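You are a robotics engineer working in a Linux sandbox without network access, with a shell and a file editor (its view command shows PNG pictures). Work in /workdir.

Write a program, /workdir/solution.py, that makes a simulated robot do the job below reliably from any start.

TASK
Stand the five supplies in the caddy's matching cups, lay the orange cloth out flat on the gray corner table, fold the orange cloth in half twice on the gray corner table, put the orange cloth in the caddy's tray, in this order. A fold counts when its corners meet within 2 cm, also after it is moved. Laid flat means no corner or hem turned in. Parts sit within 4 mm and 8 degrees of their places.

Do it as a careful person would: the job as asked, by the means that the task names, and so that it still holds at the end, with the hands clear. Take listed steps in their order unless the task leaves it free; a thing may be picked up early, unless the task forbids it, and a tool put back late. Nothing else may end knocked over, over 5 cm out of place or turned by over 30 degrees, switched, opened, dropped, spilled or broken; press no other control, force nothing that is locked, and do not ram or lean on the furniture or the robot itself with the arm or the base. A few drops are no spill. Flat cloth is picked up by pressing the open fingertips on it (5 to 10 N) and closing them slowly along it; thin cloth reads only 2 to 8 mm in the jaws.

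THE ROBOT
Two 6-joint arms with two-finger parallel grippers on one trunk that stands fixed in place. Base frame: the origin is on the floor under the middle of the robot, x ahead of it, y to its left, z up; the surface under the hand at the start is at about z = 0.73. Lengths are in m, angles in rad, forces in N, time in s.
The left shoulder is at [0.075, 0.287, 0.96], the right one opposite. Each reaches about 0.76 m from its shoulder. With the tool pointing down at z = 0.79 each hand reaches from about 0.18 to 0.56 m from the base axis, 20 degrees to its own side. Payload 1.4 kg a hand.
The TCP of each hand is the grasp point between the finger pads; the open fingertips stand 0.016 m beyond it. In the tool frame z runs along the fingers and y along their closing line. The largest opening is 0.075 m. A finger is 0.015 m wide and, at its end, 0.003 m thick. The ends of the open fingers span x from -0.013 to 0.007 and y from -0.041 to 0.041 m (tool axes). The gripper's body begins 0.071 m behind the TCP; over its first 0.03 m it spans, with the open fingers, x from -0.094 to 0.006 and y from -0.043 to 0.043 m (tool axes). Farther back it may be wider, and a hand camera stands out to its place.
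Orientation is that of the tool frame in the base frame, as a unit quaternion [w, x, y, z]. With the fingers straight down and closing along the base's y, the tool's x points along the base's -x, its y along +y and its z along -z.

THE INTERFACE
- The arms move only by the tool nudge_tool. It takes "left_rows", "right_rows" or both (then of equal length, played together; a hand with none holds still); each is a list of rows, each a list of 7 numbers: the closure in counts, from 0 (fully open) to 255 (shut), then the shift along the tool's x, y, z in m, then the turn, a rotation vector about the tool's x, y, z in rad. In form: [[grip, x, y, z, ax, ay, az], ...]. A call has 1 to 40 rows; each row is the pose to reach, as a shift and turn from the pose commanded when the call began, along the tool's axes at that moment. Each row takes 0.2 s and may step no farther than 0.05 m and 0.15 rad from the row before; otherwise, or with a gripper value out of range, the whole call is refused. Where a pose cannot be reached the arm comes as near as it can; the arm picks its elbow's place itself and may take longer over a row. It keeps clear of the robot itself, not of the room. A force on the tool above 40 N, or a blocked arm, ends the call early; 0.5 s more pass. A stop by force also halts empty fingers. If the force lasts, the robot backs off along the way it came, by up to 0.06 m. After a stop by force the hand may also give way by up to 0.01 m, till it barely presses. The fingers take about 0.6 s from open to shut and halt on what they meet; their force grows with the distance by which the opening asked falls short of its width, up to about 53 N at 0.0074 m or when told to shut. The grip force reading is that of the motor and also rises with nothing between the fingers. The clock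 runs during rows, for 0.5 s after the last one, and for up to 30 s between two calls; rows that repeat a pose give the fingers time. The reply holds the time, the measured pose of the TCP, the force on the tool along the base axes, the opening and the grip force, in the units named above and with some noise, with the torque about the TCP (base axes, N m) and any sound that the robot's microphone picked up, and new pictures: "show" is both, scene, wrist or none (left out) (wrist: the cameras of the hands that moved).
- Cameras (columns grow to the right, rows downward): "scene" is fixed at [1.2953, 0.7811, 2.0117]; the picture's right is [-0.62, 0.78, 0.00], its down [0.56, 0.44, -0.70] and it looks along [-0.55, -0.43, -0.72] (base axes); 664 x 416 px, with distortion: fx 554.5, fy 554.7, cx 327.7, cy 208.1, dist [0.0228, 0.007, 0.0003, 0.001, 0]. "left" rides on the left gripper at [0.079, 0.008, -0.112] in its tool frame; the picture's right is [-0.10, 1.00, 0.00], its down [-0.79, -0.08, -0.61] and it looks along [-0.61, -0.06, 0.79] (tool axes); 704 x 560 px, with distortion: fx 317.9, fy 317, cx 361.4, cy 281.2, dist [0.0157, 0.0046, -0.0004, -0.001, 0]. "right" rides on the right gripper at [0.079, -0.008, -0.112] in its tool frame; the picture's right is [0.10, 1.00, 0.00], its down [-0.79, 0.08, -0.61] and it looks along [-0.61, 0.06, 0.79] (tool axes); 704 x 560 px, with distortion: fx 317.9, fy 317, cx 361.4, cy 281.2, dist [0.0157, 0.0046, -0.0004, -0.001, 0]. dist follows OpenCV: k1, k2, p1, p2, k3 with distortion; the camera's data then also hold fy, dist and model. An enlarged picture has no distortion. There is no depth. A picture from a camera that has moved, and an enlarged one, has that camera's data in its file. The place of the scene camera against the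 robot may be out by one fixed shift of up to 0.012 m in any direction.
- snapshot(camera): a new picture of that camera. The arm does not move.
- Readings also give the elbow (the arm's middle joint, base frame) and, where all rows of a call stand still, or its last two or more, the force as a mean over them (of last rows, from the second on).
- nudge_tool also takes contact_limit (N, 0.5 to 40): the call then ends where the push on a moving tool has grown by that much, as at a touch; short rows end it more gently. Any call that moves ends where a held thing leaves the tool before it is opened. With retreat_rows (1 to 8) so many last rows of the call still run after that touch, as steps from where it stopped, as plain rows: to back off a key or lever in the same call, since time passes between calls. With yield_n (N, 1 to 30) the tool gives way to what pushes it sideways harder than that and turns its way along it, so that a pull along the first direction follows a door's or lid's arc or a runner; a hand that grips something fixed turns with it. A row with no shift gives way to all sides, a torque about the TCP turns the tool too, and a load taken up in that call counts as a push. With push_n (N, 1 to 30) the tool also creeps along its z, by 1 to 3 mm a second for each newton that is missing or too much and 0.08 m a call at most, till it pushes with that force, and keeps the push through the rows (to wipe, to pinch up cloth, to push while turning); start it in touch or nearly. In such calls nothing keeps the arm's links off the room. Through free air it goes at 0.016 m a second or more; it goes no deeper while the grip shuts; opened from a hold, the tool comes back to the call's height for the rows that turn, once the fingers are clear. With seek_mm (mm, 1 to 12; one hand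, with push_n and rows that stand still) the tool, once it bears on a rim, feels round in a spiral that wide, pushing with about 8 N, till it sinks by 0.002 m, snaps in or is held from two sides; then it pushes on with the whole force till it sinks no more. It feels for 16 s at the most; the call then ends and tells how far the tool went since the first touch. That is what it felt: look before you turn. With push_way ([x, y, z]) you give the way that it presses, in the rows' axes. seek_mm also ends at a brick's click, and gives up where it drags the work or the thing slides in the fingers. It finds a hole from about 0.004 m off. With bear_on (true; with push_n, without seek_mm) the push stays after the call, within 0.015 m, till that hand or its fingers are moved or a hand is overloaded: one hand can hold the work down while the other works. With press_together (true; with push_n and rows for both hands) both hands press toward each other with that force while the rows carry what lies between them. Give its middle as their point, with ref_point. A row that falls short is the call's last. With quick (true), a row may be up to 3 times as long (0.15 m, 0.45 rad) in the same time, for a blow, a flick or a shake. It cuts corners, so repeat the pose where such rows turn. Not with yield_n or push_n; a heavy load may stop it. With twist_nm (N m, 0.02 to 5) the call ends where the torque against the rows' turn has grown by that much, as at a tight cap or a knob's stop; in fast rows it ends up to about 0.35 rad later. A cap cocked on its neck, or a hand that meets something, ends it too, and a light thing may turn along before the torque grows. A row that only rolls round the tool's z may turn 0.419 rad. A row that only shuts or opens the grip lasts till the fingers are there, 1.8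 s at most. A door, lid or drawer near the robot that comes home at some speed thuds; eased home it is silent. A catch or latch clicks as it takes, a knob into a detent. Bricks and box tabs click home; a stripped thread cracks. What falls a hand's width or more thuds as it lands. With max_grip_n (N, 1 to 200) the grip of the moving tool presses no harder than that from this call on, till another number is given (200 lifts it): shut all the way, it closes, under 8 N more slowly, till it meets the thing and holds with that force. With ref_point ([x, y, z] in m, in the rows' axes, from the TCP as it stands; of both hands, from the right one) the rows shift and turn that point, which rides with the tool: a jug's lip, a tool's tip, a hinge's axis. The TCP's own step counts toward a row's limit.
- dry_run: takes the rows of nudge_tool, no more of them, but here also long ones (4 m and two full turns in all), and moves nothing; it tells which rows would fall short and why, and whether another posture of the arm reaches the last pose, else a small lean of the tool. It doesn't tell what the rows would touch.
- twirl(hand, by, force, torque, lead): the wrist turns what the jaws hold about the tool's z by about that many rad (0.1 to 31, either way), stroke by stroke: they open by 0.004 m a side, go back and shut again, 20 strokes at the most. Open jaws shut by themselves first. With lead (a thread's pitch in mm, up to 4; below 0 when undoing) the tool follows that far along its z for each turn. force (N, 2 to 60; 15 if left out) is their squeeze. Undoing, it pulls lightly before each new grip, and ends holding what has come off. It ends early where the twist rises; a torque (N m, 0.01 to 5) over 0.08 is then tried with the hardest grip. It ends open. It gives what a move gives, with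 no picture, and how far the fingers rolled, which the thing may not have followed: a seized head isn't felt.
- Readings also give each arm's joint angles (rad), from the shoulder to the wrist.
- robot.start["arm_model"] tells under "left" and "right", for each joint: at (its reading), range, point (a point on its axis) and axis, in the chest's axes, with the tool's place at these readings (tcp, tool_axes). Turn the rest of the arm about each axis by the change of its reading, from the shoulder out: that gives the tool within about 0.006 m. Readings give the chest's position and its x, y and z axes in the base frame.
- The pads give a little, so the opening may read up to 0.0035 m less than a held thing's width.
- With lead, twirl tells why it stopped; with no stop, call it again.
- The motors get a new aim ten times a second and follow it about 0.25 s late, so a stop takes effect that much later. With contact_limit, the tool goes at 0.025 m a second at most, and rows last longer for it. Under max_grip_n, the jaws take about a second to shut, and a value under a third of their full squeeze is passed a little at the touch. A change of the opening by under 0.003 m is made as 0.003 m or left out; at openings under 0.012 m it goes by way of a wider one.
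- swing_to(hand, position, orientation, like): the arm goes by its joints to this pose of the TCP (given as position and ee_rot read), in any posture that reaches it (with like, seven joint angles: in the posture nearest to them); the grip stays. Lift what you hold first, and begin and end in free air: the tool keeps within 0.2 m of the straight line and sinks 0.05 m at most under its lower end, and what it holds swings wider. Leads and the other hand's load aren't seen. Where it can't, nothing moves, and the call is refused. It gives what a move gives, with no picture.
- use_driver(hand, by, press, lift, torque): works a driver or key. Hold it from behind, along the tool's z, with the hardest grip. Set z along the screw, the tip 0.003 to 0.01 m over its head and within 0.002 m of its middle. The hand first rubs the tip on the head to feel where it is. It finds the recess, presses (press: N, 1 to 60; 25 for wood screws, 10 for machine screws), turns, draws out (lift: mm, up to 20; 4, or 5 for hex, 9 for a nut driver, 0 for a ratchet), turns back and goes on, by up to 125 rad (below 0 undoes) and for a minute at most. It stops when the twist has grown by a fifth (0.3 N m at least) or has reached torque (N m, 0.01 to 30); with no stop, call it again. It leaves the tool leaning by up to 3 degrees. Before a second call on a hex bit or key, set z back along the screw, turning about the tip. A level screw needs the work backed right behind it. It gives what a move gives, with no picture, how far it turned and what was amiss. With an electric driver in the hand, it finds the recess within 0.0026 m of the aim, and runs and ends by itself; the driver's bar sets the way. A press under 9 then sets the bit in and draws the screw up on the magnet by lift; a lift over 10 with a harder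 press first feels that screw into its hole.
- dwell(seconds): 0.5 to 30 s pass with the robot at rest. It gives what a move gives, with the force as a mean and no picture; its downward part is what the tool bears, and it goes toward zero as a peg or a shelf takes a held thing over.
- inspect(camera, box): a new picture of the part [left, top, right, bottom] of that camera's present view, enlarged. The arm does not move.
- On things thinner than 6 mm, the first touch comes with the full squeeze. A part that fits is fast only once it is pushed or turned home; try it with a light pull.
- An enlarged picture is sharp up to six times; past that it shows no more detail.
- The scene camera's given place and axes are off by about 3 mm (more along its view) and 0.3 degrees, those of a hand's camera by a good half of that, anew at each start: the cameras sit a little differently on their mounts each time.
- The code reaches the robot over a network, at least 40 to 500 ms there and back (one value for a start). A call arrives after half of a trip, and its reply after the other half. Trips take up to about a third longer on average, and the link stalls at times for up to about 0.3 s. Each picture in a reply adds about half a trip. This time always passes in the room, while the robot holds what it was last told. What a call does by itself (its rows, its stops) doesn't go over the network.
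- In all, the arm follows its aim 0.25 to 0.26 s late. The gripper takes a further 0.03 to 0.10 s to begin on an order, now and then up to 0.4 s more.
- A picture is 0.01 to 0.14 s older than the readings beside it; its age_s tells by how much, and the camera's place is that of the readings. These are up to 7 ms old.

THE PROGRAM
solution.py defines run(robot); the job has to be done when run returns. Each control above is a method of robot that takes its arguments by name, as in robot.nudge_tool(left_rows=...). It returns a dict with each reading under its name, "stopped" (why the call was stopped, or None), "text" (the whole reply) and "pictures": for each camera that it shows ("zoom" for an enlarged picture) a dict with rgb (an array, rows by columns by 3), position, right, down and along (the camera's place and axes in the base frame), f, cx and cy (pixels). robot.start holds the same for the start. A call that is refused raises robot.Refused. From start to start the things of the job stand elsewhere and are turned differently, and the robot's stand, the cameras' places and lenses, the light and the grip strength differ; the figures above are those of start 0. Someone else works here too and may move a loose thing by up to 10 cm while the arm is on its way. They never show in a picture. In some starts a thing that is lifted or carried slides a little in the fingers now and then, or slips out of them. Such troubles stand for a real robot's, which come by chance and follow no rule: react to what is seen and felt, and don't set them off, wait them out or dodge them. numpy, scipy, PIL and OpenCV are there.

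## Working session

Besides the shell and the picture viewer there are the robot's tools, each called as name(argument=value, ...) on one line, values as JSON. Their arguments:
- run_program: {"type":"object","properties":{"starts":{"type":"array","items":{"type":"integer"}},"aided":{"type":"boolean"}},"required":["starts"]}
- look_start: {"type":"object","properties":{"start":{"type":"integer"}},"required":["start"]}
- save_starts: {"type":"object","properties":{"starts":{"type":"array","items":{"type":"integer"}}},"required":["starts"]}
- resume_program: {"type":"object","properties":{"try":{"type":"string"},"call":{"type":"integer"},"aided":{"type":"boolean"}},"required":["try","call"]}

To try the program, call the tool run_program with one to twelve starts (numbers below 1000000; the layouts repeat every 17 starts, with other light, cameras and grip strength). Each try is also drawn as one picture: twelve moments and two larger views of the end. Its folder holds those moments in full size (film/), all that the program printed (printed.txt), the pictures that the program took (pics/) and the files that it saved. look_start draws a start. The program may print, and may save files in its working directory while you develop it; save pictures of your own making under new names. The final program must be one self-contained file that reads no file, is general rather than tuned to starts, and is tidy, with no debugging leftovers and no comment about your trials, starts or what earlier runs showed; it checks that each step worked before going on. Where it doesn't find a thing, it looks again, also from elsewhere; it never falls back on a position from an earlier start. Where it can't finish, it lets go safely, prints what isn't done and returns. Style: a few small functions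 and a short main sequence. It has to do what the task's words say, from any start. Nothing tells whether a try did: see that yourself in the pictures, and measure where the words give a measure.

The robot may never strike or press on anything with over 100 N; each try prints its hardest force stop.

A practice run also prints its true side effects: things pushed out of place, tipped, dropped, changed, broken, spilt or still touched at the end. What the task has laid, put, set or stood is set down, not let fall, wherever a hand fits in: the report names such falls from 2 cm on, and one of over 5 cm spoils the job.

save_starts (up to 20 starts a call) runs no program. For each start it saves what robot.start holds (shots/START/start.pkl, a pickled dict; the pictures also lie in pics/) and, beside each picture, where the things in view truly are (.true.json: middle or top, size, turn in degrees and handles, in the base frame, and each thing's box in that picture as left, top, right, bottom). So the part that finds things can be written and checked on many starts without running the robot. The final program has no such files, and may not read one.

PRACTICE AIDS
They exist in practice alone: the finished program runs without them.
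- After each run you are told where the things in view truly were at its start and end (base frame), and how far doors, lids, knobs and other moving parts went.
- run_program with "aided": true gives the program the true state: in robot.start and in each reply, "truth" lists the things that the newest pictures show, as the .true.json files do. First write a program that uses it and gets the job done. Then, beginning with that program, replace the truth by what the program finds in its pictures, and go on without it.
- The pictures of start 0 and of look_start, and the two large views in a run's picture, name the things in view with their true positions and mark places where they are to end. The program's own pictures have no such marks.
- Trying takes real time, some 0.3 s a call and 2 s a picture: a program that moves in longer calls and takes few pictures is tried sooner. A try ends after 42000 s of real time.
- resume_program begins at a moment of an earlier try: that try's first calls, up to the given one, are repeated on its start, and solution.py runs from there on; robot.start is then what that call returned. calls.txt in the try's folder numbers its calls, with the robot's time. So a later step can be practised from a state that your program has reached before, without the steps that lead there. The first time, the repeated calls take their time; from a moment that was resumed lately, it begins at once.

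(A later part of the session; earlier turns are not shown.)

```bash
cd /workdir; cat src/c_plan.py src/d_supplies.py
```

```text
# ---------------------------------------------------------------- planning the grips

def in_hand(pose, place):
    return np.r_[(place[:3] - pose[0]) @ pose[1], place[3:] @ pose[1]]


def in_room(pose, held):
    return np.r_[pose[0] + pose[1] @ held[:3], pose[1] @ held[3:]]


def holding(place, held, spin):
    """The hand's pose when a supply that sits at `held` in the tool frame is at `place`, spun so far about its axis."""
    axes = body_axes(place) @ turn(spin * UP) @ frame_of(held[3:], [0, 1, 0]).T
    return place[:3] - axes @ held[:3], axes


def holdings(place, held):
    """The ways to hold it there: all round if it stands, else from above."""
    if place[5] > .9:
        return [holding(place, held, spin) for spin in np.arange(24) * np.pi / 12]
    return [min((holding(place, held, spin) for spin in (0, np.pi)), key=lambda pose: pose[1][2, 2])]


class Room:
    """What stands on the table, for a hand with the given opening to keep clear of."""

    def __init__(self, rig, opening, besides=None):
        (origin, axes), (x, y) = rig.caddy, PLATE
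        corners = np.array([(-x, -y), (x, -y), (x, TRAY_END), (-x, TRAY_END), (-x, -y), (-x, CUP_ROW), (x, CUP_ROW)])
        walls = np.concatenate([np.linspace(corners[k], corners[k + 1], 30) for k in (0, 1, 2, 3, 5)])
        self.supplies = [s.surface(s.in_cup(rig.caddy) if s.done else s.place) for s in rig.supplies
                         if s is not besides and (s.done or s.place is not None)]
        self.points = np.concatenate([rig.soft, origin + np.c_[walls, np.full(len(walls), RIM - .004)] @ axes.T, *self.supplies])
        self.give = .02 * (np.arange(len(self.points)) < len(rig.soft))
        parts = hand_parts(opening)
        self.faces = [np.unique(ConvexHull(part).equations.round(5), axis=0) for part in parts]
        self.corners = np.concatenate(parts[2:])

    def gap(self, pose, floor=TABLE + .008):
        """The least gap between the hand and anything on the table, or the given floor."""
        p, axes = pose
        near = norm(self.points - p) < .25
        local = np.c_[(self.points[near] - p) @ axes, np.ones(near.sum())].T
        gaps = [((faces @ local).max(0) + self.give[near]).min(initial=1) for faces in self.faces]
        return min(*gaps, p[2] + (self.corners @ axes[2]).min() - floor)


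class Planner:
    """Chooses how the right hand takes one supply and where it sets it down, clear of everything else."""

    def __init__(self, rig, supply):
        self.rig, self.supply, self.opening = rig, supply, 2 * supply.radius + .016
        self.room, (origin, axes) = Room(rig, self.opening, supply), rig.caddy
        spots = origin + np.array([(0, -.035, 0), (-.04, -.045, 0), (.04, -.045, 0), (0, 0, 0), (0, -.07, 0)]) @ axes.T
        self.spots = [spot for spot in spots if all(norm((other - spot)[:, :2]).min() > .06 for other in self.room.supplies)]

    def cost(self, pose):
        """Grows as the hand comes near things, leans, rolls or has far to go, and as the arm stretches."""
        (p, axes), arm = pose, self.rig.right
        wrist = p - .2 * axes[:, 2] - arm.shoulder
        if norm(wrist[:2]) > max(.44, norm((p - arm.shoulder)[:2]) + .02):  # it would swing out over unseen ground
            return np.inf
        near, stretch = max(0, .012 - self.room.gap(pose)) / .004, np.clip((norm(wrist) - .465) / .01, 0, 7)
        roll = 1 - axes[:2, 0] @ unit((arm.shoulder - p)[:2])
        return near ** 2 + stretch + 6 * (1 + axes[2, 2]) + .3 * roll + 3 * apart((p, arm.pose[1]), pose)

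    def cheapest(self, options, limit):
        """Of options that are tuples of poses, the cheapest one under the limit that the arm can reach."""
        arm = self.rig.right
        for cost, poses in sorted(((sum(map(self.cost, poses)), poses) for poses in options), key=lambda o: o[0]):
            if cost >= limit:
                break
            if all(arm.reaches(raised(pose, up)) for pose in poses for up in (.035, 0)):
                if all(self.rig.allows({arm: arm.route(pose, TRANSIT)}) for pose in poses):
                    return cost, poses[0]
        return np.inf, None

    def grips(self, place, angle, along):
        """Poses that grip the supply `along` its axis from its middle, with the fingers at this angle to it."""
        axis = np.array([-np.sin(angle), 0, -np.cos(angle)])
        return [raised(pose, .005 * (place[5] <= .9)) for pose in holdings(place, np.r_[-along * axis, axis])]

    def releases(self, goal, held):
        supply, floor = self.supply, TABLE + FLOOR
        if goal == 'cup':
            return [(pose,) for pose in holdings(supply.in_cup(self.rig.caddy), held)]
        if goal == 'stand':
            return [(pose,) for spot in self.spots for pose in holdings(supply.resting(spot, z=floor), held)]
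        places = [supply.resting(spot, heading, floor) for spot in self.spots for heading in np.arange(12) * np.pi / 6]
        return [(*holdings(place, held), *self.grips(place, -.8, supply.grip)) for place in places]

    def plan(self):
        """Cost, grip and goal: straight to the cup, else stood in the tray, else laid there the right way round."""
        supply, best = self.supply, (np.inf, None, None)
        if supply.place[5] > .9:
            upright = [(angle, supply.grip) for angle in (0, .15, .3, .45, -.2, .6, .75)]
            stages = ('cup', upright, 0), ('stand', upright, 10)
        else:
            across = [(side * np.pi / 2 + tilt, along) for tilt in (0, .25, -.25, .5) for side in (1, -1) for along in (0, .015, -.015)]
            stages = ('stand', [(angle, supply.grip) for angle in (-.8, -.72, -.88)], 0), ('lay', across, 8)
        for goal, choices, detour in stages:
            for angle, along in choices:
                limit = min(best[0], 60) - detour
                taking, grip = self.cheapest(zip(self.grips(supply.place, angle, along)), limit)
                if grip:
                    leaving, release = self.cheapest(self.releases(goal, in_hand(grip, supply.place)), limit - taking)
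                    if release:
                        best = taking + leaving + detour, grip, goal
        return best


# ---------------------------------------------------------------- standing the supplies in their cups

def following(pose, old, new):
    """The pose moved along with a supply that goes from the old place to the new one."""
    swing = turn(np.cross(old[3:], new[3:]))
    return new[:3] + swing @ (pose[0] - old[:3]), swing @ pose[1]


def holds(arm, supply):
    return abs(arm.width - 2 * supply.radius + .001) < .005


def take(rig, supply, grip, opening):
    """Checks the supply's place from close by and grips it. Returns where it sits in the hand, or None."""
    arm, old = rig.right, supply.place
    arm.opening, heading = opening, heading_of(-grip[1][:, 0])
    radial, tilt = heading_of(grip[0] - arm.shoulder), np.clip(np.arcsin(-grip[1][2, 0]), 0, .2)
    visit(rig, arm, (look_at(level(old, max(old[2], TABLE + .03)), h, tilt + more, .24, .3)
                     for h in (heading, radial) for more in (0, .15, .3, .45)))
    place, (match,) = supply.checked([rig.look(arm)], old)
    supply.place = place if match > (.47 if supply.colour == 'white' else .57) else None
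    if supply.place is None or place[3:] @ old[3:] < .95:
        return None
    grip = following(grip, old, place)
    rig.move({arm: [arm.leaned((level(grip[0], TABLE + .13), grip[1])), raised(grip, .04)]})
    rig.settle({arm: raised(grip, .04)}, .004, 2)
    rig.move({arm: [grip]}, step=.012)
    rig.settle({arm: grip}, .003, 3)
    held = in_hand(arm.pose, place) * [1, 0, 1, 1, 0, 1]
    rig.set_fingers([arm], 0, max_grip_n=45)
    supply.place = None
    return held if holds(arm, supply) else None


def watch(rig, release):
    """Sets the left hand where its camera sees the right one's work aslant from the left, and leaves it room for that."""
    (left, right), heading = rig.arms, heading_of(rig.caddy[1][:, 1])
    left.opening = 0
    for distance, swing, tilt in itertools.product((.42, .47, .37), (-.95, -1.2, -.7, -1.5), (.55, .7, .4)):
        pose = look_at(level(release[0], TABLE + .05), heading + swing, tilt, distance, .33)
        path = left.reaches(pose, .07) and left.route(pose, TRANSIT)
        if path and rig.allows({left: path + [pose], right: [right.pose] * len(path) + [release]}):
            rig.move({left: path}, step=.045)
            return


def sighted(rig, supply, place):
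    """The views of the carrying and the watching hand, with their poses refined by the caddy, and what hides the place from the latter."""
    side, own = rig.look(rig.left), rig.look(rig.right)
    rig.cov[:3, :3] += np.diag([.002, .002, .01]) ** 2  # a touch shifts the caddy
    sight_caddy(rig, [side, own], [supply.surface(place)])
    nearer = [points for points in rig.in_cups(supply) if norm(points.mean(0) - side.eye) < norm(place[:3] - side.eye)]
    return own, side, rig.right.shapes() + nearer


def regard(rig, supply, held):
    """Looks at the supply in the hand with both cameras. Returns where it now sits and the correction of the hand's pose."""
    own, side, in_front = sighted(rig, supply, in_room(rig.right.pose, held))
    views, fits = [own.without([], hand=False), side.without(in_front)], []
    for wide in .6, 2.5:
        spread = np.kron(np.eye(2), own.pose[1]) * [.003 * wide, .0015, .005 * wide, .06 * wide, .015, .06 * wide]
        place, matches = supply.fit(views, in_room(own.pose, held), spread @ spread.T, (6, 4, 4, 3, 2, 2), inside=False)
        fits.append((matches.sum() - .05 * wide, in_hand(own.pose, place)))
    return max(fits, key=lambda fit: fit[0])[1], own.correction


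class Landing:
    """The last centimetres of the held supply's way to its seat."""

    def __init__(self, rig, supply, held, correction, seat):
        self.rig, self.arm, self.supply, self.held, self.correction, self.seat = rig, rig.right, supply, held, correction, seat
        self.owed = 0.  # how far the hand has been sent down without going

    @property
    def foot(self):
        place = in_room(twisted(self.arm.pose, self.correction), self.held)
        return place[:3] - self.supply.half * place[3:]

    @property
    def off(self):
        """From where the foot belongs to where it is."""
        return self.foot - self.seat[:3] + self.supply.half * self.seat[3:]

    def steer(self, *shifts):
        self.rig.play({self.arm: [self.arm.steering(self.foot, shift) for shift in shifts]})

    @property
    def borne(self):
        return self.owed > .02 or self.owed > .003 and self.arm.push > 2.5

    def aim(self, height):
        """Sinks to just over this height above the seat, closing in on the middle meanwhile."""
        for _ in range(6):
            gap = self.off[2] - height
            if norm(self.off[:2]) < .002 and gap < .007:
                return
            shift = level(-self.off, -np.clip(.6 * (gap - .003), 0, .008) if gap > .001 else .006)
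            self.steer(shift / 2, shift)

    def sink(self, stroke):
        before = self.off[2]
        self.steer(-stroke / 2 * UP, -stroke * UP)
        self.owed = max(self.owed + stroke + 2 * (self.off[2] - before), 0)

    def enter(self):
        """Lowers it into its cup, sliding it about under a light push if it rests on the rim. Tells whether it went in."""
        self.aim(RIM - FLOOR)
        for spot in [np.zeros(3)] + [radius * way(angle) for radius in (.0035, .007) for angle in np.arange(7) * np.pi / 3.5]:
            for _ in range(12 if not spot.any() else 3):
                miss, before = (spot - self.off)[:2], self.off[2]
                if before < .0065:
                    return True
                if norm(miss) > .0012 and (before > .0135 or self.borne):
                    self.steer(miss * (1 + .7 * self.borne))
                    self.owed = max(self.owed + 2 * min(self.off[2] - before + .001, 0), 0)
                elif self.borne:
                    break
                if not self.borne:
                    self.sink(.005)
        return self.off[2] < .01

    def rest(self):
        """Goes down till it is there or something bears it, and takes the push off."""
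        for _ in range(12):
            if self.off[2] > -.007 and not self.borne:
                self.sink(np.clip(self.off[2], .003, .007))
        self.steer(np.clip(self.arm.push / 450, .002, .01) * UP)


def insert(rig, supply, held, correction, release):
    """Stands the supply in its cup, looking anew if it stays on the rim. Returns where it then sits in the hand."""
    arm, depth = rig.right, RIM - FLOOR
    for _ in range(3):
        if (release[1] @ held[3:])[2] < .93 or not holds(arm, supply):
            break
        upright = twisted(following(release, in_room(release, held), supply.in_cup(rig.caddy)), -correction)
        rig.move({arm: [raised(upright, depth + .026), raised(upright, depth + .016)]}, step=.02)
        landing = Landing(rig, supply, held, sighted(rig, supply, in_room(arm.pose, held))[0].correction, supply.in_cup(rig.caddy))
        if norm(landing.off[:2]) < .015 and holds(arm, supply):
            supply.done = landing.enter()
            if supply.done:
                landing.rest()
                break
        rig.move({arm: [raised(arm.pose, .02 + landing.owed), arm.leaned(raised(upright, .07 + landing.owed))]}, step=.015)
        held, correction = regard(rig, supply, held)
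    return held


def set_down(rig, supply, held, correction, release, seat):
    """Lowers the supply to a seat on a flat surface."""
    arm, release = rig.right, twisted(following(release, in_room(release, held), seat), -correction)
    rig.move({arm: [raised(release, .03), raised(release, .018)]}, step=.02)
    rig.settle({arm: raised(release, .012)}, .004, 2)
    Landing(rig, supply, held, correction, seat).rest()
    supply.place = seat if holds(arm, supply) else None


def put(rig, supply, held, goal, grip):
    """Carries the supply to its cup or the tray; the tray also takes what will not go in its cup, else it goes back."""
    arm, goals, home = rig.right, ['cup', 'cup', 'stand', 'stand', 'lay'], in_room(grip, held)
    for goal in goals[goals.index(goal):]:
        planner = Planner(rig, supply)
        release = holds(arm, supply) and planner.cheapest(planner.releases(goal, held), 99)[1]
        if not release:
            continue
        rig.move({arm: arm.route(arm.leaned(raised(release, .06)), TRANSIT)})
        seat, correction, caddy = in_room(release, held), np.zeros(6), rig.caddy
        if goal == 'lay':
            sight_caddy(rig, [rig.look(arm)], [supply.surface(in_room(arm.pose, held))])
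        elif holds(arm, supply):
            watch(rig, release)
            held, correction = regard(rig, supply, held)
        as_planned = goal == 'lay' or apart(caddy, rig.caddy) < .015 and (release[1] @ held[3:])[2] > .97
        if as_planned and holds(arm, supply):
            if goal != 'cup':
                return set_down(rig, supply, held, correction, release, np.r_[seat[:3] + rig.caddy[0] - caddy[0], seat[3:]])
            held = insert(rig, supply, held, correction, release)
            if supply.done:
                return
        park(rig, rig.left)
    if holds(arm, supply):
        rig.move({arm: arm.route(arm.leaned(raised(grip, .06)), TRANSIT)})
        set_down(rig, supply, held, np.zeros(6), grip, home)


def let_go(rig, opening):
    """Opens the right hand gently and draws it straight up."""
    arm = rig.right
    arm.opening = min(arm.width, opening)
    rig.set_fingers([arm], opening, 3)
    rig.move({arm: [arm.leaned(raised(arm.pose, up)) for up in (.05, .09)]}, step=.017)


def check_cup(rig, supply):
    """Looks whether the supply truly stands in its cup; if not, it is to be taken again."""
    own, side, in_front = sighted(rig, supply, supply.in_cup(rig.caddy))
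    seat = supply.in_cup(rig.caddy)
    body = supply.surface(seat)
    cup = body[body[:, 2] < TABLE + RIM]
    views = own.without([cup]), side.without(in_front + [cup])
    fits = [supply.fit(views, seat + [0, 0, up, 0, 0, 0], np.diag([.003, .003, .003, lean, lean, .01]) ** 2, (4, 3, 3, 2, 2))
            for up, lean in ((0, .02), (.016, .12))]
    (seated, aloft), place = (matches.sum() for _, matches in fits), fits[1][0]
    if supply.doubts < 2 and (aloft > seated + .4 and place[2] > seat[2] + .005 or max(seated, aloft) < .3):
        supply.done, supply.place, supply.doubts = False, place if aloft > .8 else None, supply.doubts + 1


def next_plan(rig):
    """Grip, goal and planner of the supply to be taken next, the standing and easy ones first."""
    plans = []
    for supply in sorted((s for s in rig.supplies if not s.done and s.place is not None), key=lambda s: s.place[5] < .9):
        planner = Planner(rig, supply)
        plans.append((*planner.plan(), planner))
        if plans[-1][0] < 5:
            break
    return min(plans, key=lambda plan: plan[0], default=[None] * 4)[1:]


def stand_supplies(rig):
    """Brings every supply to its cup."""
    last_seen, stuck = None, 0
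    for _ in range(20):
        waiting = [s for s in rig.supplies if not s.done]
        if not waiting or stuck == 2:
            break
        wanted = [s for s in waiting if stuck or s.place is None]
        if wanted:
            survey(rig, wanted, last_seen)
        grip, goal, planner = next_plan(rig)
        stuck = 0 if grip else stuck + 1
        if not grip:
            park(rig, rig.right)
            continue
        supply, last_seen = planner.supply, planner.supply.place[:3]
        held = take(rig, supply, grip, planner.opening)
        if held is not None:
            put(rig, supply, held, goal, rig.right.pose)
        let_go(rig, planner.opening)
        if supply.done:
            check_cup(rig, supply)
        if rig.left.pose[0][1] < .35:
            park(rig, rig.left)
    park(rig, rig.right)
```

```bash
cd /workdir; cat src/g_fold.py src/h_main.py
```

```text
# ---------------------------------------------------------------- folding the cloth and putting it away

AHEAD, ASIDE = way(0), way(np.pi / 2)
TRAY = np.array([0, -.035, 0])


def folding_place(rig):
    """Where the flat cloth lies for the first fold: well on the table and just clear of the caddy."""
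    origin, axes = rig.caddy
    caddy_left = (origin + box((-PLATE[0], PLATE[0]), (-PLATE[1], PLATE[1]), [0]) @ axes.T)[:, 1].max()
    return np.array([.4, max(caddy_left + .195, .22), TABLE])


def move_together(jaws, stops, step):
    jaws[0].rig.move({jaw.arm: list(poses) for jaw, poses in zip(jaws, zip(*stops))}, step=step)


class FirstFold:
    """Both hands pinch up the ends of the middle line, let the halves hang, and trail them down toward the robot."""
    TILT, HANG = .3, .178
    TRAIL = (.166, .158), (.108, .125), (.063, .075), (.018, .028), (0, .01)  # the fingertips' distance from the end, and height

    def __init__(self, rig):
        self.rig, self.jaws = rig, [Jaw(rig, arm, 1, 3) for arm in (rig.right, rig.left)]
        self.end = folding_place(rig) + [-.015, .005, 0]

    def __call__(self):
        bring(self.rig, folding_place(self.rig), -.15, .03)
        park(self.rig, self.rig.left)
        self.take()
        self.lay()
        self.let_go()

    def take(self):
        """One hand pinches after the other, so that the second finds the pleat that the first has raised."""
        rig, cloth, room = self.rig, self.rig.cloth, Room(self.rig, .05)
        hems, aside, grips, hovers = cloth.corners[[[0, 1], [3, 2]]], np.cross(UP, cloth.ahead), [], []
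        for jaw, hem, out in zip(self.jaws, hems, (-aside, aside)):
            over = lambda point, height: stance(room, jaw.arm, point, heading_of(aside), self.TILT, height, (0, .15, .45, 1.2))
            spot, jaw.arm.opening = hem.mean(0) - .018 * out, .04
            grips.append(over(spot, 0)[1])
            hovers.append([over(spot - .08 * grips[-1][:, 2], height) for height in (.19, .07)])
        move_together(self.jaws, zip(*hovers), .04)
        hems[1] += np.outer([.012, -.012], cloth.ahead)  # the first pinch draws these corners in
        self.pleat(rig.right, hems[0], -aside, grips[0], .04, 8)
        self.pleat(rig.left, hems[1], aside, grips[1], .046, 6)
        self.swings = [np.arcsin(-axes[2, 0]) for axes in grips]

    def pleat(self, arm, hem, out, axes, opening, force):
        """Pinches just inside the middle of the hem; a pleat that comes out lopsided is spread and pinched anew."""
        rig, along, lead = self.rig, unit(hem[1] - hem[0]), .0005
        for _ in range(3):
            middle = hem_middle(rig.look(arm), hem, out)
            pinch(rig, arm, middle + lead * along - .018 * out, axes, opening, force)
            ends = hem_ends(rig.look(arm), middle + np.outer([-.135, .135], along), out)
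            near, far = (0, 0) if ends is None else norm((ends - fingertip(arm.pose))[:, :2])
            if abs(far - near) < .011 or max(near, far) < .14:  # a wrinkle may shorten one half, but lengthens none
                return
            rig.press(arm, force)
            rig.set_fingers([arm], opening, 8)
            rig.press(arm, -force)
            rig.move({arm: [raised(arm.pose, .02), arm.leaned(tip_at(middle - .04 * axes[:, 2], axes, .07))]}, step=.02)
            lead += .003 * np.sign(far - near)
        raise Failed('the cloth was not pinched at its middle')

    def lay(self):
        right, left = (fingertip(jaw.arm.pose) for jaw in self.jaws)
        middle, yaw, half = (right + left) / 2, heading_of(left - right) - np.pi / 2, norm((left - right)[:2]) / 2 - .0005
        start = self.end + self.HANG * AHEAD

        def poses(point, height, heading, slope):
            return [jaw.pose(point + sign * half * way(heading + np.pi / 2), height, heading, slope, swing)
                    for jaw, sign, swing in zip(self.jaws, (-1, 1), self.swings)]

        lifting = [poses(middle, .09, yaw, 1.48)]
        lifting += [poses(middle + t * (start - middle), self.HANG, (1 - t) * yaw, 1.31 - .35 * t) for t in (0, .33, .67, 1, 1)]
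        laying = [poses(self.end + left * AHEAD, height, 0, min(.7 + 2 * left, .96)) for left, height in self.TRAIL]
        move_together(self.jaws, lifting, .025)
        move_together(self.jaws, laying, .015)
        self.rig.settle({jaw.arm: pose for jaw, pose in zip(self.jaws, poses(self.end, .004, 0, .7))}, .004, 1)

    def let_go(self):
        rig, tips = self.rig, [jaw.tip for jaw in self.jaws]
        rig.play({jaw.arm: jaw.track(.024, 3) for jaw in self.jaws}, .024)
        rig.move({jaw.arm: [jaw.arm.leaned(jaw.at(tip - .025 * AHEAD, tip[2] - TABLE + .0075, jaw.arm.pose[1]))]
                  for jaw, tip in zip(self.jaws, tips)}, step=.005)
        rig.move({arm: [arm.leaned((arm.pose[0] + up * UP, turn(pitch * ASIDE) @ arm.pose[1])) for up, pitch in ((.02, 0), (.11, .3))]
                  for arm in rig.arms}, step=.03)
        park(rig, *rig.arms)


class SecondFold:
    """The strip is laid lengthwise with its folded edge on the right. The right hand lifts its near end by that edge,
    the left one slips a finger under the end and clamps it by the hems, and both turn it over onto the far end."""
    PLACE, INSET, DEPTH, OVERHANG = np.array([.532, .29, TABLE]), .037, .033, .022
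    SWING, PITCH, LANE, LEAD, BITE, LOW = .38, 1.69, .3, .028, .014, .025
    LANDING = np.array([[.0065, .0125, 0],  # how much farther than it lies in the jaws the corner falls from the fingertip,
                        [-.044, .005, 0],  # how that changes with the strip's skew,
                        [-.22, .42, 0]])  # and with the slack between the hands

    def __init__(self, rig):
        self.rig, self.jaws = rig, [Jaw(rig, rig.right, 1), Jaw(rig, rig.left, -1)]
        self.right, self.left = self.jaws

    def __call__(self):
        self.line_up()
        strip = self.rig.cloth
        self.yaw = heading_of(strip.ahead)
        nose = strip.corners[0] + self.INSET * strip.ahead
        scoop(self.right, nose, self.yaw + np.pi / 2, self.BITE, nose + .008 * strip.ahead + .11 * np.cross(UP, strip.ahead))
        self.clamp()
        self.turn_over()
        self.let_go()

    def line_up(self):
        """Turns the strip by pulling its left end toward the robot, then shifts it."""
        strip = self.rig.cloth
        if strip.size[0] < strip.size[1]:
            swivel(self.rig, -.079 * way(strip.yaw + np.pi / 2), 1.5)
        bring(self.rig, self.PLACE, 0, (.02, .025))
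        if not self.rig.cloth.folded(1) or self.rig.cloth.size[0] < self.rig.cloth.size[1]:
            raise Failed('the strip did not turn')
        park(self.rig, self.rig.left)

    def clamp(self):
        rig, right, left, ahead, aside = self.rig, self.right, self.left, way(self.yaw), way(self.yaw + np.pi / 2)
        lifted = right.pose(right.tip - .006 * aside, .05, 1.4, .6, roll=.15)
        right.move([lifted], .01)
        rig.settle({rig.right: lifted}, .003, 2)
        rig.left.opening, held = .065, right.tip
        left.move([left.pose(held - .06 * ahead + .1 * aside, .1, self.yaw, 1.22, .7),
                   left.pose(held - .065 * ahead + .06 * aside, .04, self.yaw, .84, .7)], .04)
        corner = corner_in(rig.look(rig.left), held - .045 * ahead + .11 * aside, aside - ahead)
        if corner is None:
            raise Failed('the near corner was not seen')
        self.yaw = heading_of(corner - held) - np.pi / 2 - np.arcsin(self.INSET / norm((corner - held)[:2]))
        ahead, aside = way(self.yaw), way(self.yaw + np.pi / 2)
        gate = held - (self.INSET + .015) * ahead + .029 * aside
        left.touch_down(left.pose(gate, 0, self.yaw, .7, .79))
        height = left.tip[2] - TABLE + .008  # pushed along the table, the finger would jam
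        rig.press(rig.left, -2)

        def thread(point, swing, step):
            pose = left.pose(point, height, self.yaw, .7, swing)
            if rig.move({rig.left: [pose]}, step=step):
                raise Failed('the finger caught under the cloth')
            return {rig.left: pose}

        rig.settle(thread(gate, .79, .01))
        thread(gate + (self.DEPTH + .011) * ahead, .79, .006)
        for overhang, swing in (.055, .5), (self.OVERHANG, self.SWING):
            seen = corner_in(rig.look(rig.left), corner, aside - ahead)
            corner = corner if seen is None else seen
            target = thread(corner + self.DEPTH * ahead - overhang * aside, swing, .008)
        rig.settle(target, .004, 1)
        self.flap = np.array([(left.tip - corner) @ ahead, (corner - left.tip) @ aside, 0])
        left.shut(.012)
        self.span = (right.tip - left.tip) @ turn(self.yaw * UP)

    def poses(self, point, height, pitch, roll, slope, yaw=0., floor=.022):
        """Both hands' poses with the left fingertip over the point and the end of the strip rolled over so far."""
        offset = self.span[0] * (np.cos(roll) * way(yaw) - np.sin(roll) * UP) + self.LEAD * roll / np.pi * way(yaw)
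        span = norm(self.span) + np.interp(roll, (1.6, 2.8), (.003, -.018))  # a stretched hem would make the arms spring apart
        offset -= np.sqrt(span ** 2 - offset @ offset) * way(yaw + np.pi / 2)
        return (self.right.pose(point + offset, max(height + offset[2], floor), 1.4, slope, roll=roll),
                self.left.pose(point, height, yaw, pitch, self.SWING))

    def aim(self):
        """Where the left fingertip belongs, by the far corner as it now lies."""
        view, slack = self.rig.look(self.rig.left), np.clip(self.span[1] + .097, -.015, .02)
        seen = corner_in(view, self.far, AHEAD + ASIDE)
        if seen is not None:
            self.far, self.skew = seen, skew_at(view, seen)
        return self.far - self.flap - [1, self.skew, slack] @ self.LANDING

    def turn_over(self):
        """Draws the strip toward the robot, which straightens it and brings its far end in reach, then folds it over."""
        lane = lambda x: np.array([x, self.LANE, TABLE])
        drawn = self.poses(lane(.237), .092, 1.43, 1.05, .44)
        move_together(self.jaws, [self.poses(self.left.tip - .02 * AHEAD, .06, .96, .44, .58, self.yaw),
                                  self.poses(lane(.3), .08, 1.22, .79, .49), drawn, drawn,
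                                  self.poses(lane(.298), .103, 1.57, 1.66, .44)], .02)
        self.far, self.skew = lane(.467) + self.flap[1] * ASIDE, .12
        end = self.aim()
        move_together(self.jaws, [self.poses(end - .085 * AHEAD, .085, self.PITCH, 2.36, .56),
                                  self.poses(end - .052 * AHEAD, .05, self.PITCH, 2.88, .73)], .015)
        for short in .028, .008:  # set down short and drawn forward, the cloth keeps no slack under the fingers
            down = self.poses(self.aim() - short * AHEAD, self.LOW, self.PITCH, np.pi, .84, floor=.035)
            move_together(self.jaws, [down], .008)
            self.rig.settle({jaw.arm: pose for jaw, pose in zip(self.jaws, down)}, .005, 1)

    def let_go(self):
        """The right hand slips out first; the left one then sets its corner on the far one and lets it fall forward."""
        rig, right, left = self.rig, self.rig.right, self.rig.left
        Jaw(rig, right, -1).open(.022, 3)
        rig.move({right: [(right.pose[0] - .04 * right.pose[1][:, 2], right.pose[1])]}, step=.007)
        rig.move({right: [right.leaned(raised(right.pose, .1))]}, step=.04)
        for _ in range(3):
            off = np.maximum(level(self.aim() - self.left.tip, 0), [0, -1, 0])
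            if norm(off) < .003:
                break
            self.left.move([(left.pose[0] + off, left.pose[1])], .01)
        self.left.open(.06, 6, .008)
        self.left.move([raised(left.pose, .03), left.leaned(raised(left.pose, .1))], .02)
        park(rig, *rig.arms)


class Stowing:
    """The right hand clamps the packet by its right edge and trails it low over the tray's left wall."""
    PLACE, YAW, DEPTH, HEIGHT = np.array([.37, .285, TABLE]), -.42, .006, .05

    def __init__(self, rig):
        self.rig, self.jaw = rig, Jaw(rig, rig.right, -1)

    def __call__(self):
        bring(self.rig, self.PLACE, self.YAW, .03)
        park(self.rig, self.rig.left)
        packet = self.rig.cloth
        heading, aside = heading_of(packet.ahead) + np.pi / 2, np.cross(UP, packet.ahead)
        across = packet.points[abs((packet.points - packet.middle) @ packet.ahead) < .02] @ aside
        half = packet.middle @ aside - across.min()
        scoop(self.jaw, packet.middle - .009 * packet.ahead - half * aside, heading, self.DEPTH, packet.middle + .035 * aside)
        park(self.rig, self.rig.left)
        self.carry(heading, half)
        self.let_go()

    def carry(self, heading, half):
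        jaw, (origin, axes), start = self.jaw, self.rig.caddy, self.jaw.tip
        self.back = -axes[:, 0]
        end, final = origin + axes @ (TRAY + [half - .003, -.014, 0]), heading_of(self.back)
        at = lambda back, height, slope: jaw.pose(end + back * self.back, height, final, slope)
        halfway = jaw.pose((start + end + .19 * self.back) / 2, self.HEIGHT, (heading + final) / 2, .75)
        paths = ([jaw.pose(start, self.HEIGHT, heading, .65)], [halfway, at(.19, self.HEIGHT, .85)], [at(.09, self.HEIGHT, .9)],
                 [at(.03, .035, 1), at(0, .014, 1.05)])
        for path, step in zip(paths, (.012, .02, .015, .012)):
            jaw.move(path, step)
            self.rig.settle({jaw.arm: path[-1]}, .005, 1)

    def let_go(self):
        jaw, tip, axes = self.jaw, self.jaw.tip, self.jaw.arm.pose[1]
        out = lambda back, up: jaw.at(tip - back * self.back, tip[2] - TABLE + up, axes)
        jaw.open(.04, 4)
        jaw.move([out(.025, .006), out(.045, .018)], .006)
        jaw.move([out(.05, .04), jaw.arm.leaned(out(.05, .15))], .02)


def lay_flat(rig):
    """Draws the cloth wholly onto the table."""
    see_cloth(rig, (.5, .33))
    slide(rig, folding_place(rig), -.15)
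    if not rig.cloth.folded(0):
        raise Failed('the cloth does not lie flat')


def fold(rig, how, times):
    """Makes one fold, and tries again as long as the cloth has kept its shape."""
    for _ in range(3):
        try:
            how(rig)()
        except Failed:
            set_free(rig)
        if see_cloth(rig, rig.cloth.middle).folded(times):
            return
        if not rig.cloth.folded(times - 1):
            break
    raise Failed('the fold did not come out right')


def fold_once(rig):
    fold(rig, FirstFold, 1)


def fold_again(rig):
    fold(rig, SecondFold, 2)


def put_in_tray(rig):
    swivel(rig, -.068 * way(rig.cloth.yaw + .2), Stowing.YAW + np.pi / 2)
    for _ in range(3):
        view_caddy(rig)
        try:
            Stowing(rig)()
        except Failed:
            set_free(rig)
        packet, (origin, axes) = Outline(view_caddy(rig), TABLE + FLOOR + .01), rig.caddy
        off = abs((packet.middle - origin) @ axes - TRAY)[:2].max() if packet.found else np.inf
        if off < .04:
            return
        park(rig, rig.right)
        if off < .2 or not see_cloth(rig, rig.cloth.middle).folded(2):
            break
    raise Failed('the cloth does not lie in the tray')


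# ---------------------------------------------------------------- the job

def find_caddy(rig):
    rig.set_fingers(rig.arms, 0)
    park(rig, *rig.arms)
    for arm in rig.arms:
        calibrate(rig, arm)
        park(rig, arm)


def run(robot):
    rig = Rig(robot)
    steps = [find_caddy, stand_supplies, lay_flat, fold_once, fold_again, put_in_tray]
    try:
        while steps:
            steps[0](rig)
            steps.pop(0)
        park(rig, *rig.arms)
    except (Failed, robot.Refused) as trouble:
        print('Stopped:', trouble)
        with contextlib.suppress(robot.Refused):
            set_free(rig)
    undone = [f'stand the {s.name} in its cup' for s in rig.supplies if not s.done] + [step.__name__.replace('_', ' ') for step in steps]
    print('Not done: ' + ', '.join(undone) if undone else 'Done.')
```

```bash
cd /workdir; cat src/e_see.py src/f_touch.py
```

```text
# ---------------------------------------------------------------- seeing the cloth

SIDE, CLOTH_CELL = .302, .002


def orange_at(view, points):
    """Whether the view shows cloth at the points; it looks paler the more aslant it is seen."""
    return sample(view.colour('orange'), view.project(points)) > .1 + .45 * unit(view.eye - points)[..., 2]


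def depth_in(mask):
    return cv2.distanceTransform(np.uint8(mask), cv2.DIST_L2, 5) * CLOTH_CELL


class Outline:
    """The cloth as the views show it from above. Its corners go round from the near right one to the near left one."""

    def __init__(self, views, z=TABLE + .002):
        grid = plane(z, CLOTH_CELL, (.1, -.5), (.9, .8))
        steepness = np.array([unit(view.eye - grid)[..., 2] ** 3 for view in views])  # seen aslant, wood looks orange too
        seen = np.array([sample(view.free, view.project(grid)) for view in views])
        orange = (steepness * (2 * np.array([orange_at(view, grid) for view in views]) - 1. * seen)).sum(0) > 0
        orange = depth_in(depth_in(~orange) < .009) > .009  # closes the holes that sheen leaves
        labels = cv2.connectedComponents(np.uint8(depth_in(orange) > .016))[1]
        sizes = np.bincount(labels.ravel(), steepness.max(0).ravel(), 2)[1:] * CLOTH_CELL ** 2
        mask = orange & (depth_in(labels != 1 + sizes.argmax()) < .028)
        self.points, self.area, self.found = grid[mask], mask.sum() * CLOTH_CELL ** 2, sizes.max() > .001
        self.whole = self.found and seen.any(0)[depth_in(~mask) < .005].all()
        if self.found:
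            middle, _, angle = cv2.minAreaRect(np.float32(self.points[:, :2]))
            self.middle, self.yaw = level(middle, z), np.radians((angle + 45) % 90 - 45)
            self.corners = np.array([self.points[np.argmax(self.points @ way(self.yaw + k * np.pi / 4))] for k in (-3, -1, 1, 3)])
            self.ahead = unit(np.array([-1, 1, 1, -1]) @ self.corners)
            self.size = np.ptp(self.points @ turn(self.yaw * UP), axis=0)[:2]
            depth = depth_in(mask)
            self.inner = grid[depth > min(.042, .7 * depth.max())]

    def folded(self, times):
        """Whether it has the shape of the flat cloth folded in half so many times."""
        size = SIDE / np.array([1 + (times > 0), 1 + (times > 1)])
        return (abs(np.sort(self.size) - size) < .033).all() and self.area > .84 * size.prod()


def see_cloth(rig, point):
    """Looks down at the cloth with the left hand, from more places if need be, till all its outline has been seen."""
    arm, views = rig.left, []
    arm.opening = 0
    for swing, shift in (-.9, 0), (.3, 0), (-.6, -.15), (0, .1), (-1.2, 0), (0, -.3):
        aim = level(point, TABLE) + [0, shift, 0]
        heading = heading_of(aim - arm.shoulder)
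        if visit(rig, arm, (look_at(aim, heading + swing * less, tilt, distance, .42)
                            for distance in (.45, .4) for less in (1, .6) for tilt in (.1, .3, -.1, .5, .7))):
            views.append(rig.look(arm))
            cloth = Outline(views)
            if cloth.whole:
                rig.cloth = cloth
                return cloth
            if cloth.found:
                point = cloth.points.mean(0) - [0, shift, 0]
    raise Failed('the cloth was not found')


def corner_in(view, near, outward):
    """The cloth's corner that points `outward` near the given point, as this view shows it; or None."""
    grid = level(near, 0) + plane(TABLE + .003, .001, (-.05, -.05), (.05, .05))
    points = grid[cv2.morphologyEx(np.uint8(orange_at(view, grid)), cv2.MORPH_OPEN, np.ones((3, 3))) > 0]
    if len(points) < 100:
        return None
    corner = points[np.argsort(points @ outward)[-4:]].mean(0)
    clear = sample(view.free, view.project(corner + .002 * unit(outward))[None])[0] and abs(corner - near)[:2].max() < .047
    return corner if clear else None


def skew_at(view, corner):
    """How far the cloth's far edge, which runs to the right from this corner, is turned to the left."""
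    steps = np.arange(.01, .11, .01)
    lines = corner - steps[:, None, None] * way(np.pi / 2) + np.arange(.055, -.025, -.001)[:, None] * way(0)
    return np.clip(-np.polyfit(steps, .001 * orange_at(view, lines).argmax(1), 1)[0], -.05, .35)


def hem_ends(view, ends, out):
    """The ends of the hem that faces `out`, found near the given ones; or None."""
    along = unit(ends[1] - ends[0])
    ends = [corner_in(view, end, out + sign * along) for end, sign in zip(ends, (-1, 1))]
    return None if any(end is None for end in ends) else np.array(ends)


def hem_middle(view, ends, out):
    """The middle of that hem, which may be bowed."""
    ends = hem_ends(view, ends, out)
    if ends is None:
        raise Failed('the cloth has moved')
    along = unit(ends[1] - ends[0])
    out, offsets = unit(out - (out @ along) * along), np.r_[-.045:-.024:.005, .025:.046:.005]
    lines = ends.mean(0) + offsets[:, None, None] * along + np.arange(-.03, .03, .001)[:, None] * out
    return ends.mean(0) + (.001 * np.median(orange_at(view, lines).sum(1)) - .03) * out


def gap_before(view, tip, ahead, side):
    """How far a folded edge lies ahead of a fingertip on the table, seen on this side of it."""
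    lines = tip + side * np.arange(.005, .03, .005)[:, None, None] * np.cross(ahead, UP) + np.arange(0, .06, .001)[:, None] * ahead
    cloth = np.median(sample(view.colour('any'), view.project(lines)), 0) > .4
    if cloth[0] or not cloth.any():
        raise Failed('the cloth has moved')
    return .001 * cloth.argmax()


# ---------------------------------------------------------------- sliding, pinching and clamping the cloth

HELD, PRESSING = .001, .03  # the least opening with cloth in the jaws, and the opening for pressing on it


def fingertip(pose):
    return pose[0] + pose[1] @ [np.clip(-.05 * pose[1][2, 0] - .004, -.013, .005), 0, FINGERTIP]


def tip_at(point, axes, height=0.):
    """The pose that has the fingertips so far above this point of the table."""
    return level(point, TABLE + height) - fingertip((0, axes)), axes


def workable(room, arm, pose, margin):
    """Whether the arm reaches the pose, clear of the things on the table and of the robot's own platform."""
    x, _, z = (pose[0] + np.array([CAMERA, [0, 0, -.15]]) @ pose[1].T).T
    return ((x > .202) | (z > .9)).all() and room.gap(pose, TABLE - .007) > .01 and arm.reaches(pose, margin)


def stance(room, arm, point, heading, tilt, height=0., twists=(.45,)):
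    """The workable pose with the fingertips over the point, with as little more twist and tilt as may be."""
    options = sorted(itertools.product(np.arange(-8, 9) * .15, np.arange(0, .86 + 1.5 * height - tilt, .07)),
                     key=lambda option: abs(option[0]) + .8 * option[1])
    for twist in twists:
        for swing, more in options:
            pose = tip_at(point, hand_axes(heading + swing, tilt + more), height)
            if abs(swing) < twist + .01 and workable(room, arm, pose, .1):
                return pose
    raise Failed('the cloth is out of reach')


def press_on(rig, arm, pose, force):
    """Presses the open fingertips on the cloth at this pose. Returns the options that keep up the push in a move."""
    arm.opening = PRESSING
    rig.move({arm: arm.route(raised(pose, .025), TABLE + .13)}, step=.04)
    rig.settle({arm: raised(pose, .01)}, .004, 2)
    rig.move({arm: [pose]}, step=.004)
    pressing = dict(push_n=force, push_way=(-UP @ arm.pose[1]).tolist())
    rig.play({arm: [arm.reading] * 4}, **pressing)
    return pressing


def slide_path(rig, cloth, middle, yaw):
    """The left hand's poses that drag the cloth to this place, from a spot where friction also turns it aright."""
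    arm, room, shift, spin = rig.left, Room(rig, PRESSING), level(middle - cloth.middle, 0), yaw - cloth.yaw
    pull, offsets = turn(-spin / 2 * UP) @ unit(shift), cloth.inner - cloth.middle
    aside = np.clip(norm(cloth.points - cloth.middle).mean() ** 2 * spin / norm(shift), -.1, .1)
    for less, lead in (1, .07), (1, 0), (.6, 0), (.3, -.05), (0, .1):
        offset = offsets[np.argmin(abs(offsets @ np.cross(pull, UP) - less * aside) + .3 * abs(offsets @ pull - lead))]
        heading, path = heading_of(cloth.middle + offset + shift / 2 - arm.shoulder) - spin / 2, []
        with contextlib.suppress(Failed):
            for share in np.linspace(0, 1 + .008 / norm(shift), 5):
                chord = share * np.sinc(share * spin / 2 / np.pi) / np.sinc(spin / 2 / np.pi) * turn((share - 1) * spin / 2 * UP) @ shift
                path.append(stance(room, arm, cloth.middle + chord + turn(share * spin * UP) @ offset, heading + share * spin, 0))
            return path
    raise Failed('the cloth is out of reach')


def slide(rig, middle, yaw):
    """Drags the cloth to this place under the left hand's fingertips, and looks where it has come to lie."""
    arm, path = rig.left, slide_path(rig, rig.cloth, middle, yaw)
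    pressing = press_on(rig, arm, path[0], 5)
    rig.move({arm: [raised(pose, fingertip(arm.pose)[2] - TABLE) for pose in path[1:]]}, step=.012, **pressing)
    rig.move({arm: [raised(arm.pose, .03), arm.leaned(raised(arm.pose, .1))]}, step=.02)
    see_cloth(rig, middle)


def swivel(rig, pivot, yaw):
    """Turns the cloth about a point so far from its middle by pulling at the other side, which keeps the layers together."""
    cloth = rig.cloth
    slide(rig, cloth.middle + pivot - turn((yaw - cloth.yaw) * UP) @ pivot, yaw)


def bring(rig, middle, yaw, within):
    """Slides the cloth till it lies within so much of this place, along x and y."""
    for _ in range(3):
        off, askew = abs(rig.cloth.middle - middle)[:2], abs(rig.cloth.yaw - yaw)
        if (off > within).any() or askew > .22 and norm(off) > .01:
            slide(rig, middle, yaw)


def pinch(rig, arm, spot, axes, opening, force):
    """Presses the open fingertips on the spot and closes them slowly along the cloth."""
    arm.opening = opening
    rig.move({arm: [tip_at(spot, axes, height) for height in (.035, .018)]}, step=.02)
    rig.settle({arm: tip_at(spot, axes, .014)}, .0025)
    rig.settle({arm: tip_at(spot, axes, .008)}, .002, 2)
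    rig.move({arm: [tip_at(spot, axes)]}, step=.004)
    for _ in range(3):
        rig.press(arm, force)
        if not rig.set_fingers([arm], 0, max_grip_n=25)['stopped']:
            rig.press(arm, -force)
            break
        arm.opening = max(arm.width - .004, 0)
    squeeze(rig, arm)


def squeeze(rig, arm):
    rig.set_fingers([arm], 0, 2, max_grip_n=200)
    if arm.width < HELD:
        raise Failed('the fingers missed the cloth')


class Jaw:
    """A hand used like tongs, with the finger on this side of the tool's y axis (1 or -1) underneath the cloth."""
    SLOPE = .45

    def __init__(self, rig, arm, side, firmness=.3):
        self.rig, self.arm, self.side = rig, arm, side
        self.options = sorted(itertools.product(np.arange(-13, 14) * .07, (0, .15, .3, -.2), (0, -.1, .1, -.2, .2, -.3, .3)),
                              key=lambda o: abs(o[0]) + firmness * (abs(o[1]) + abs(o[2])))

    def finger(self, opening):
        return np.array([.005, self.side * (max(opening, .003) / 2 + .003), FINGERTIP])

    @property
    def tip(self):
        return self.arm.pose[0] + self.arm.pose[1] @ self.finger(self.arm.width)

    def at(self, point, height, axes):
        """The pose with the lower fingertip so far above the point."""
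        return level(point, TABLE + height) - axes @ self.finger(self.arm.opening), axes

    def axes(self, heading, slope, swing=0., roll=0.):
        """The jaws' plane falls by `slope` toward `heading`; the fingers are swung within it and rolled about themselves."""
        plane_axes = turn(heading * UP) @ turn([0, slope, 0]) @ turn(self.side * swing * UP)
        return plane_axes @ [[0, 0, 1], [-self.side, 0, 0], [0, -self.side, 0]] @ turn(roll * UP)

    def pose(self, point, height, heading, slope, swing=0., roll=0.):
        """The workable pose there that is nearest to the one asked for."""
        room = Room(self.rig, self.arm.opening + .005)
        for steeper, less, aside in self.options:
            pose = self.at(point, height, self.axes(heading + aside, slope + steeper, swing * (1 - less), roll))
            if min(slope, .5) <= slope + steeper <= max(slope, 1.65) and workable(room, self.arm, pose, .05):
                return pose
        raise Failed('the cloth is out of reach')

    def move(self, poses, step):
        self.rig.move({self.arm: poses}, step=step)

    def touch_down(self, pose):
        """Sets the lower fingertip on the table with a light push."""
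        self.move([raised(pose, .018)], .017)
        self.rig.settle({self.arm: raised(pose, .014)}, .003, 3)
        self.move([pose], .004)
        self.rig.press(self.arm, 2)

    def track(self, opening, rows, rise=0.):
        """The readings that keep the lower fingertip in place, or let it rise, while the fingers go to the opening."""
        tip, axes = self.tip, self.arm.pose[1]
        steps = np.linspace((self.arm.width, 0), (opening, rise), rows + 1)[1:]
        return self.arm.readings_for([(tip + up * UP - axes @ self.finger(width), axes) for width, up in steps])

    def open(self, opening, rows, rise=0.):
        self.rig.play({self.arm: self.track(opening, rows, rise)}, opening)

    def shut(self, rise=0.):
        self.rig.play({self.arm: self.track(.016, 5, rise)}, .016)
        self.rig.set_fingers([self.arm], 0, max_grip_n=25)
        squeeze(self.rig, self.arm)


def scoop(jaw, nose, heading, depth, spot):
    """Clamps a folded edge: the lower fingertip waits on the table before the edge's `nose`, and the left hand,
    pressing on `spot`, slides the cloth `depth` far up the finger, which points toward `heading`."""
    rig, right, left, ahead = jaw.rig, jaw.arm, jaw.rig.left, way(heading)
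    right.opening = .05
    waiting = jaw.pose(nose - .019 * ahead, 0, min(heading, 1.4) if jaw.side > 0 else heading, jaw.SLOPE)
    pushing = stance(Room(rig, .05), left, spot, heading + np.pi, .5, .002, (.3, .75))
    jaw.move(right.route(raised(waiting, .05), TABLE + .17), .045)
    jaw.touch_down(waiting)
    pressing = press_on(rig, left, pushing, 4)
    goal = fingertip(left.pose) @ ahead - gap_before(rig.look(right), jaw.tip, ahead, jaw.side) - depth
    for lag in .004, 0, 0:  # only the first push loses way to friction
        short = fingertip(left.pose) @ ahead - goal
        if short > .0015:
            rig.move({left: [(left.pose[0] - (short + lag) * ahead, left.pose[1])]}, step=.005, **pressing)
    rig.press(right, -2)
    jaw.move([(right.pose[0] + .016 * UP - .002 * ahead, right.pose[1])], .005)  # lifting the edge evens out its layers
    jaw.shut()
    rig.move({left: [raised(left.pose, .02), (left.pose[0] + .03 * ahead + .05 * UP, left.pose[1])]}, step=.02)


def set_free(rig):
    """Lowers whatever the hands hold till it rests, lets go and takes them away."""
    holding_arms = [arm for arm in rig.arms if arm.opening == 0 and arm.width > HELD]
    if holding_arms:
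        rig.move({arm: [arm.leaned(tip_at(fingertip(arm.pose), arm.pose[1], .02))] for arm in holding_arms}, step=.01, contact_limit=12)
    for arm in holding_arms:
        rig.set_fingers([arm], min(arm.width + .025, FULL_OPENING), 3)
    rig.move({arm: [arm.leaned((arm.pose[0] - .04 * arm.pose[1][:, 2], arm.pose[1]))] for arm in rig.arms}, step=.01)
    park(rig, *rig.arms)
```

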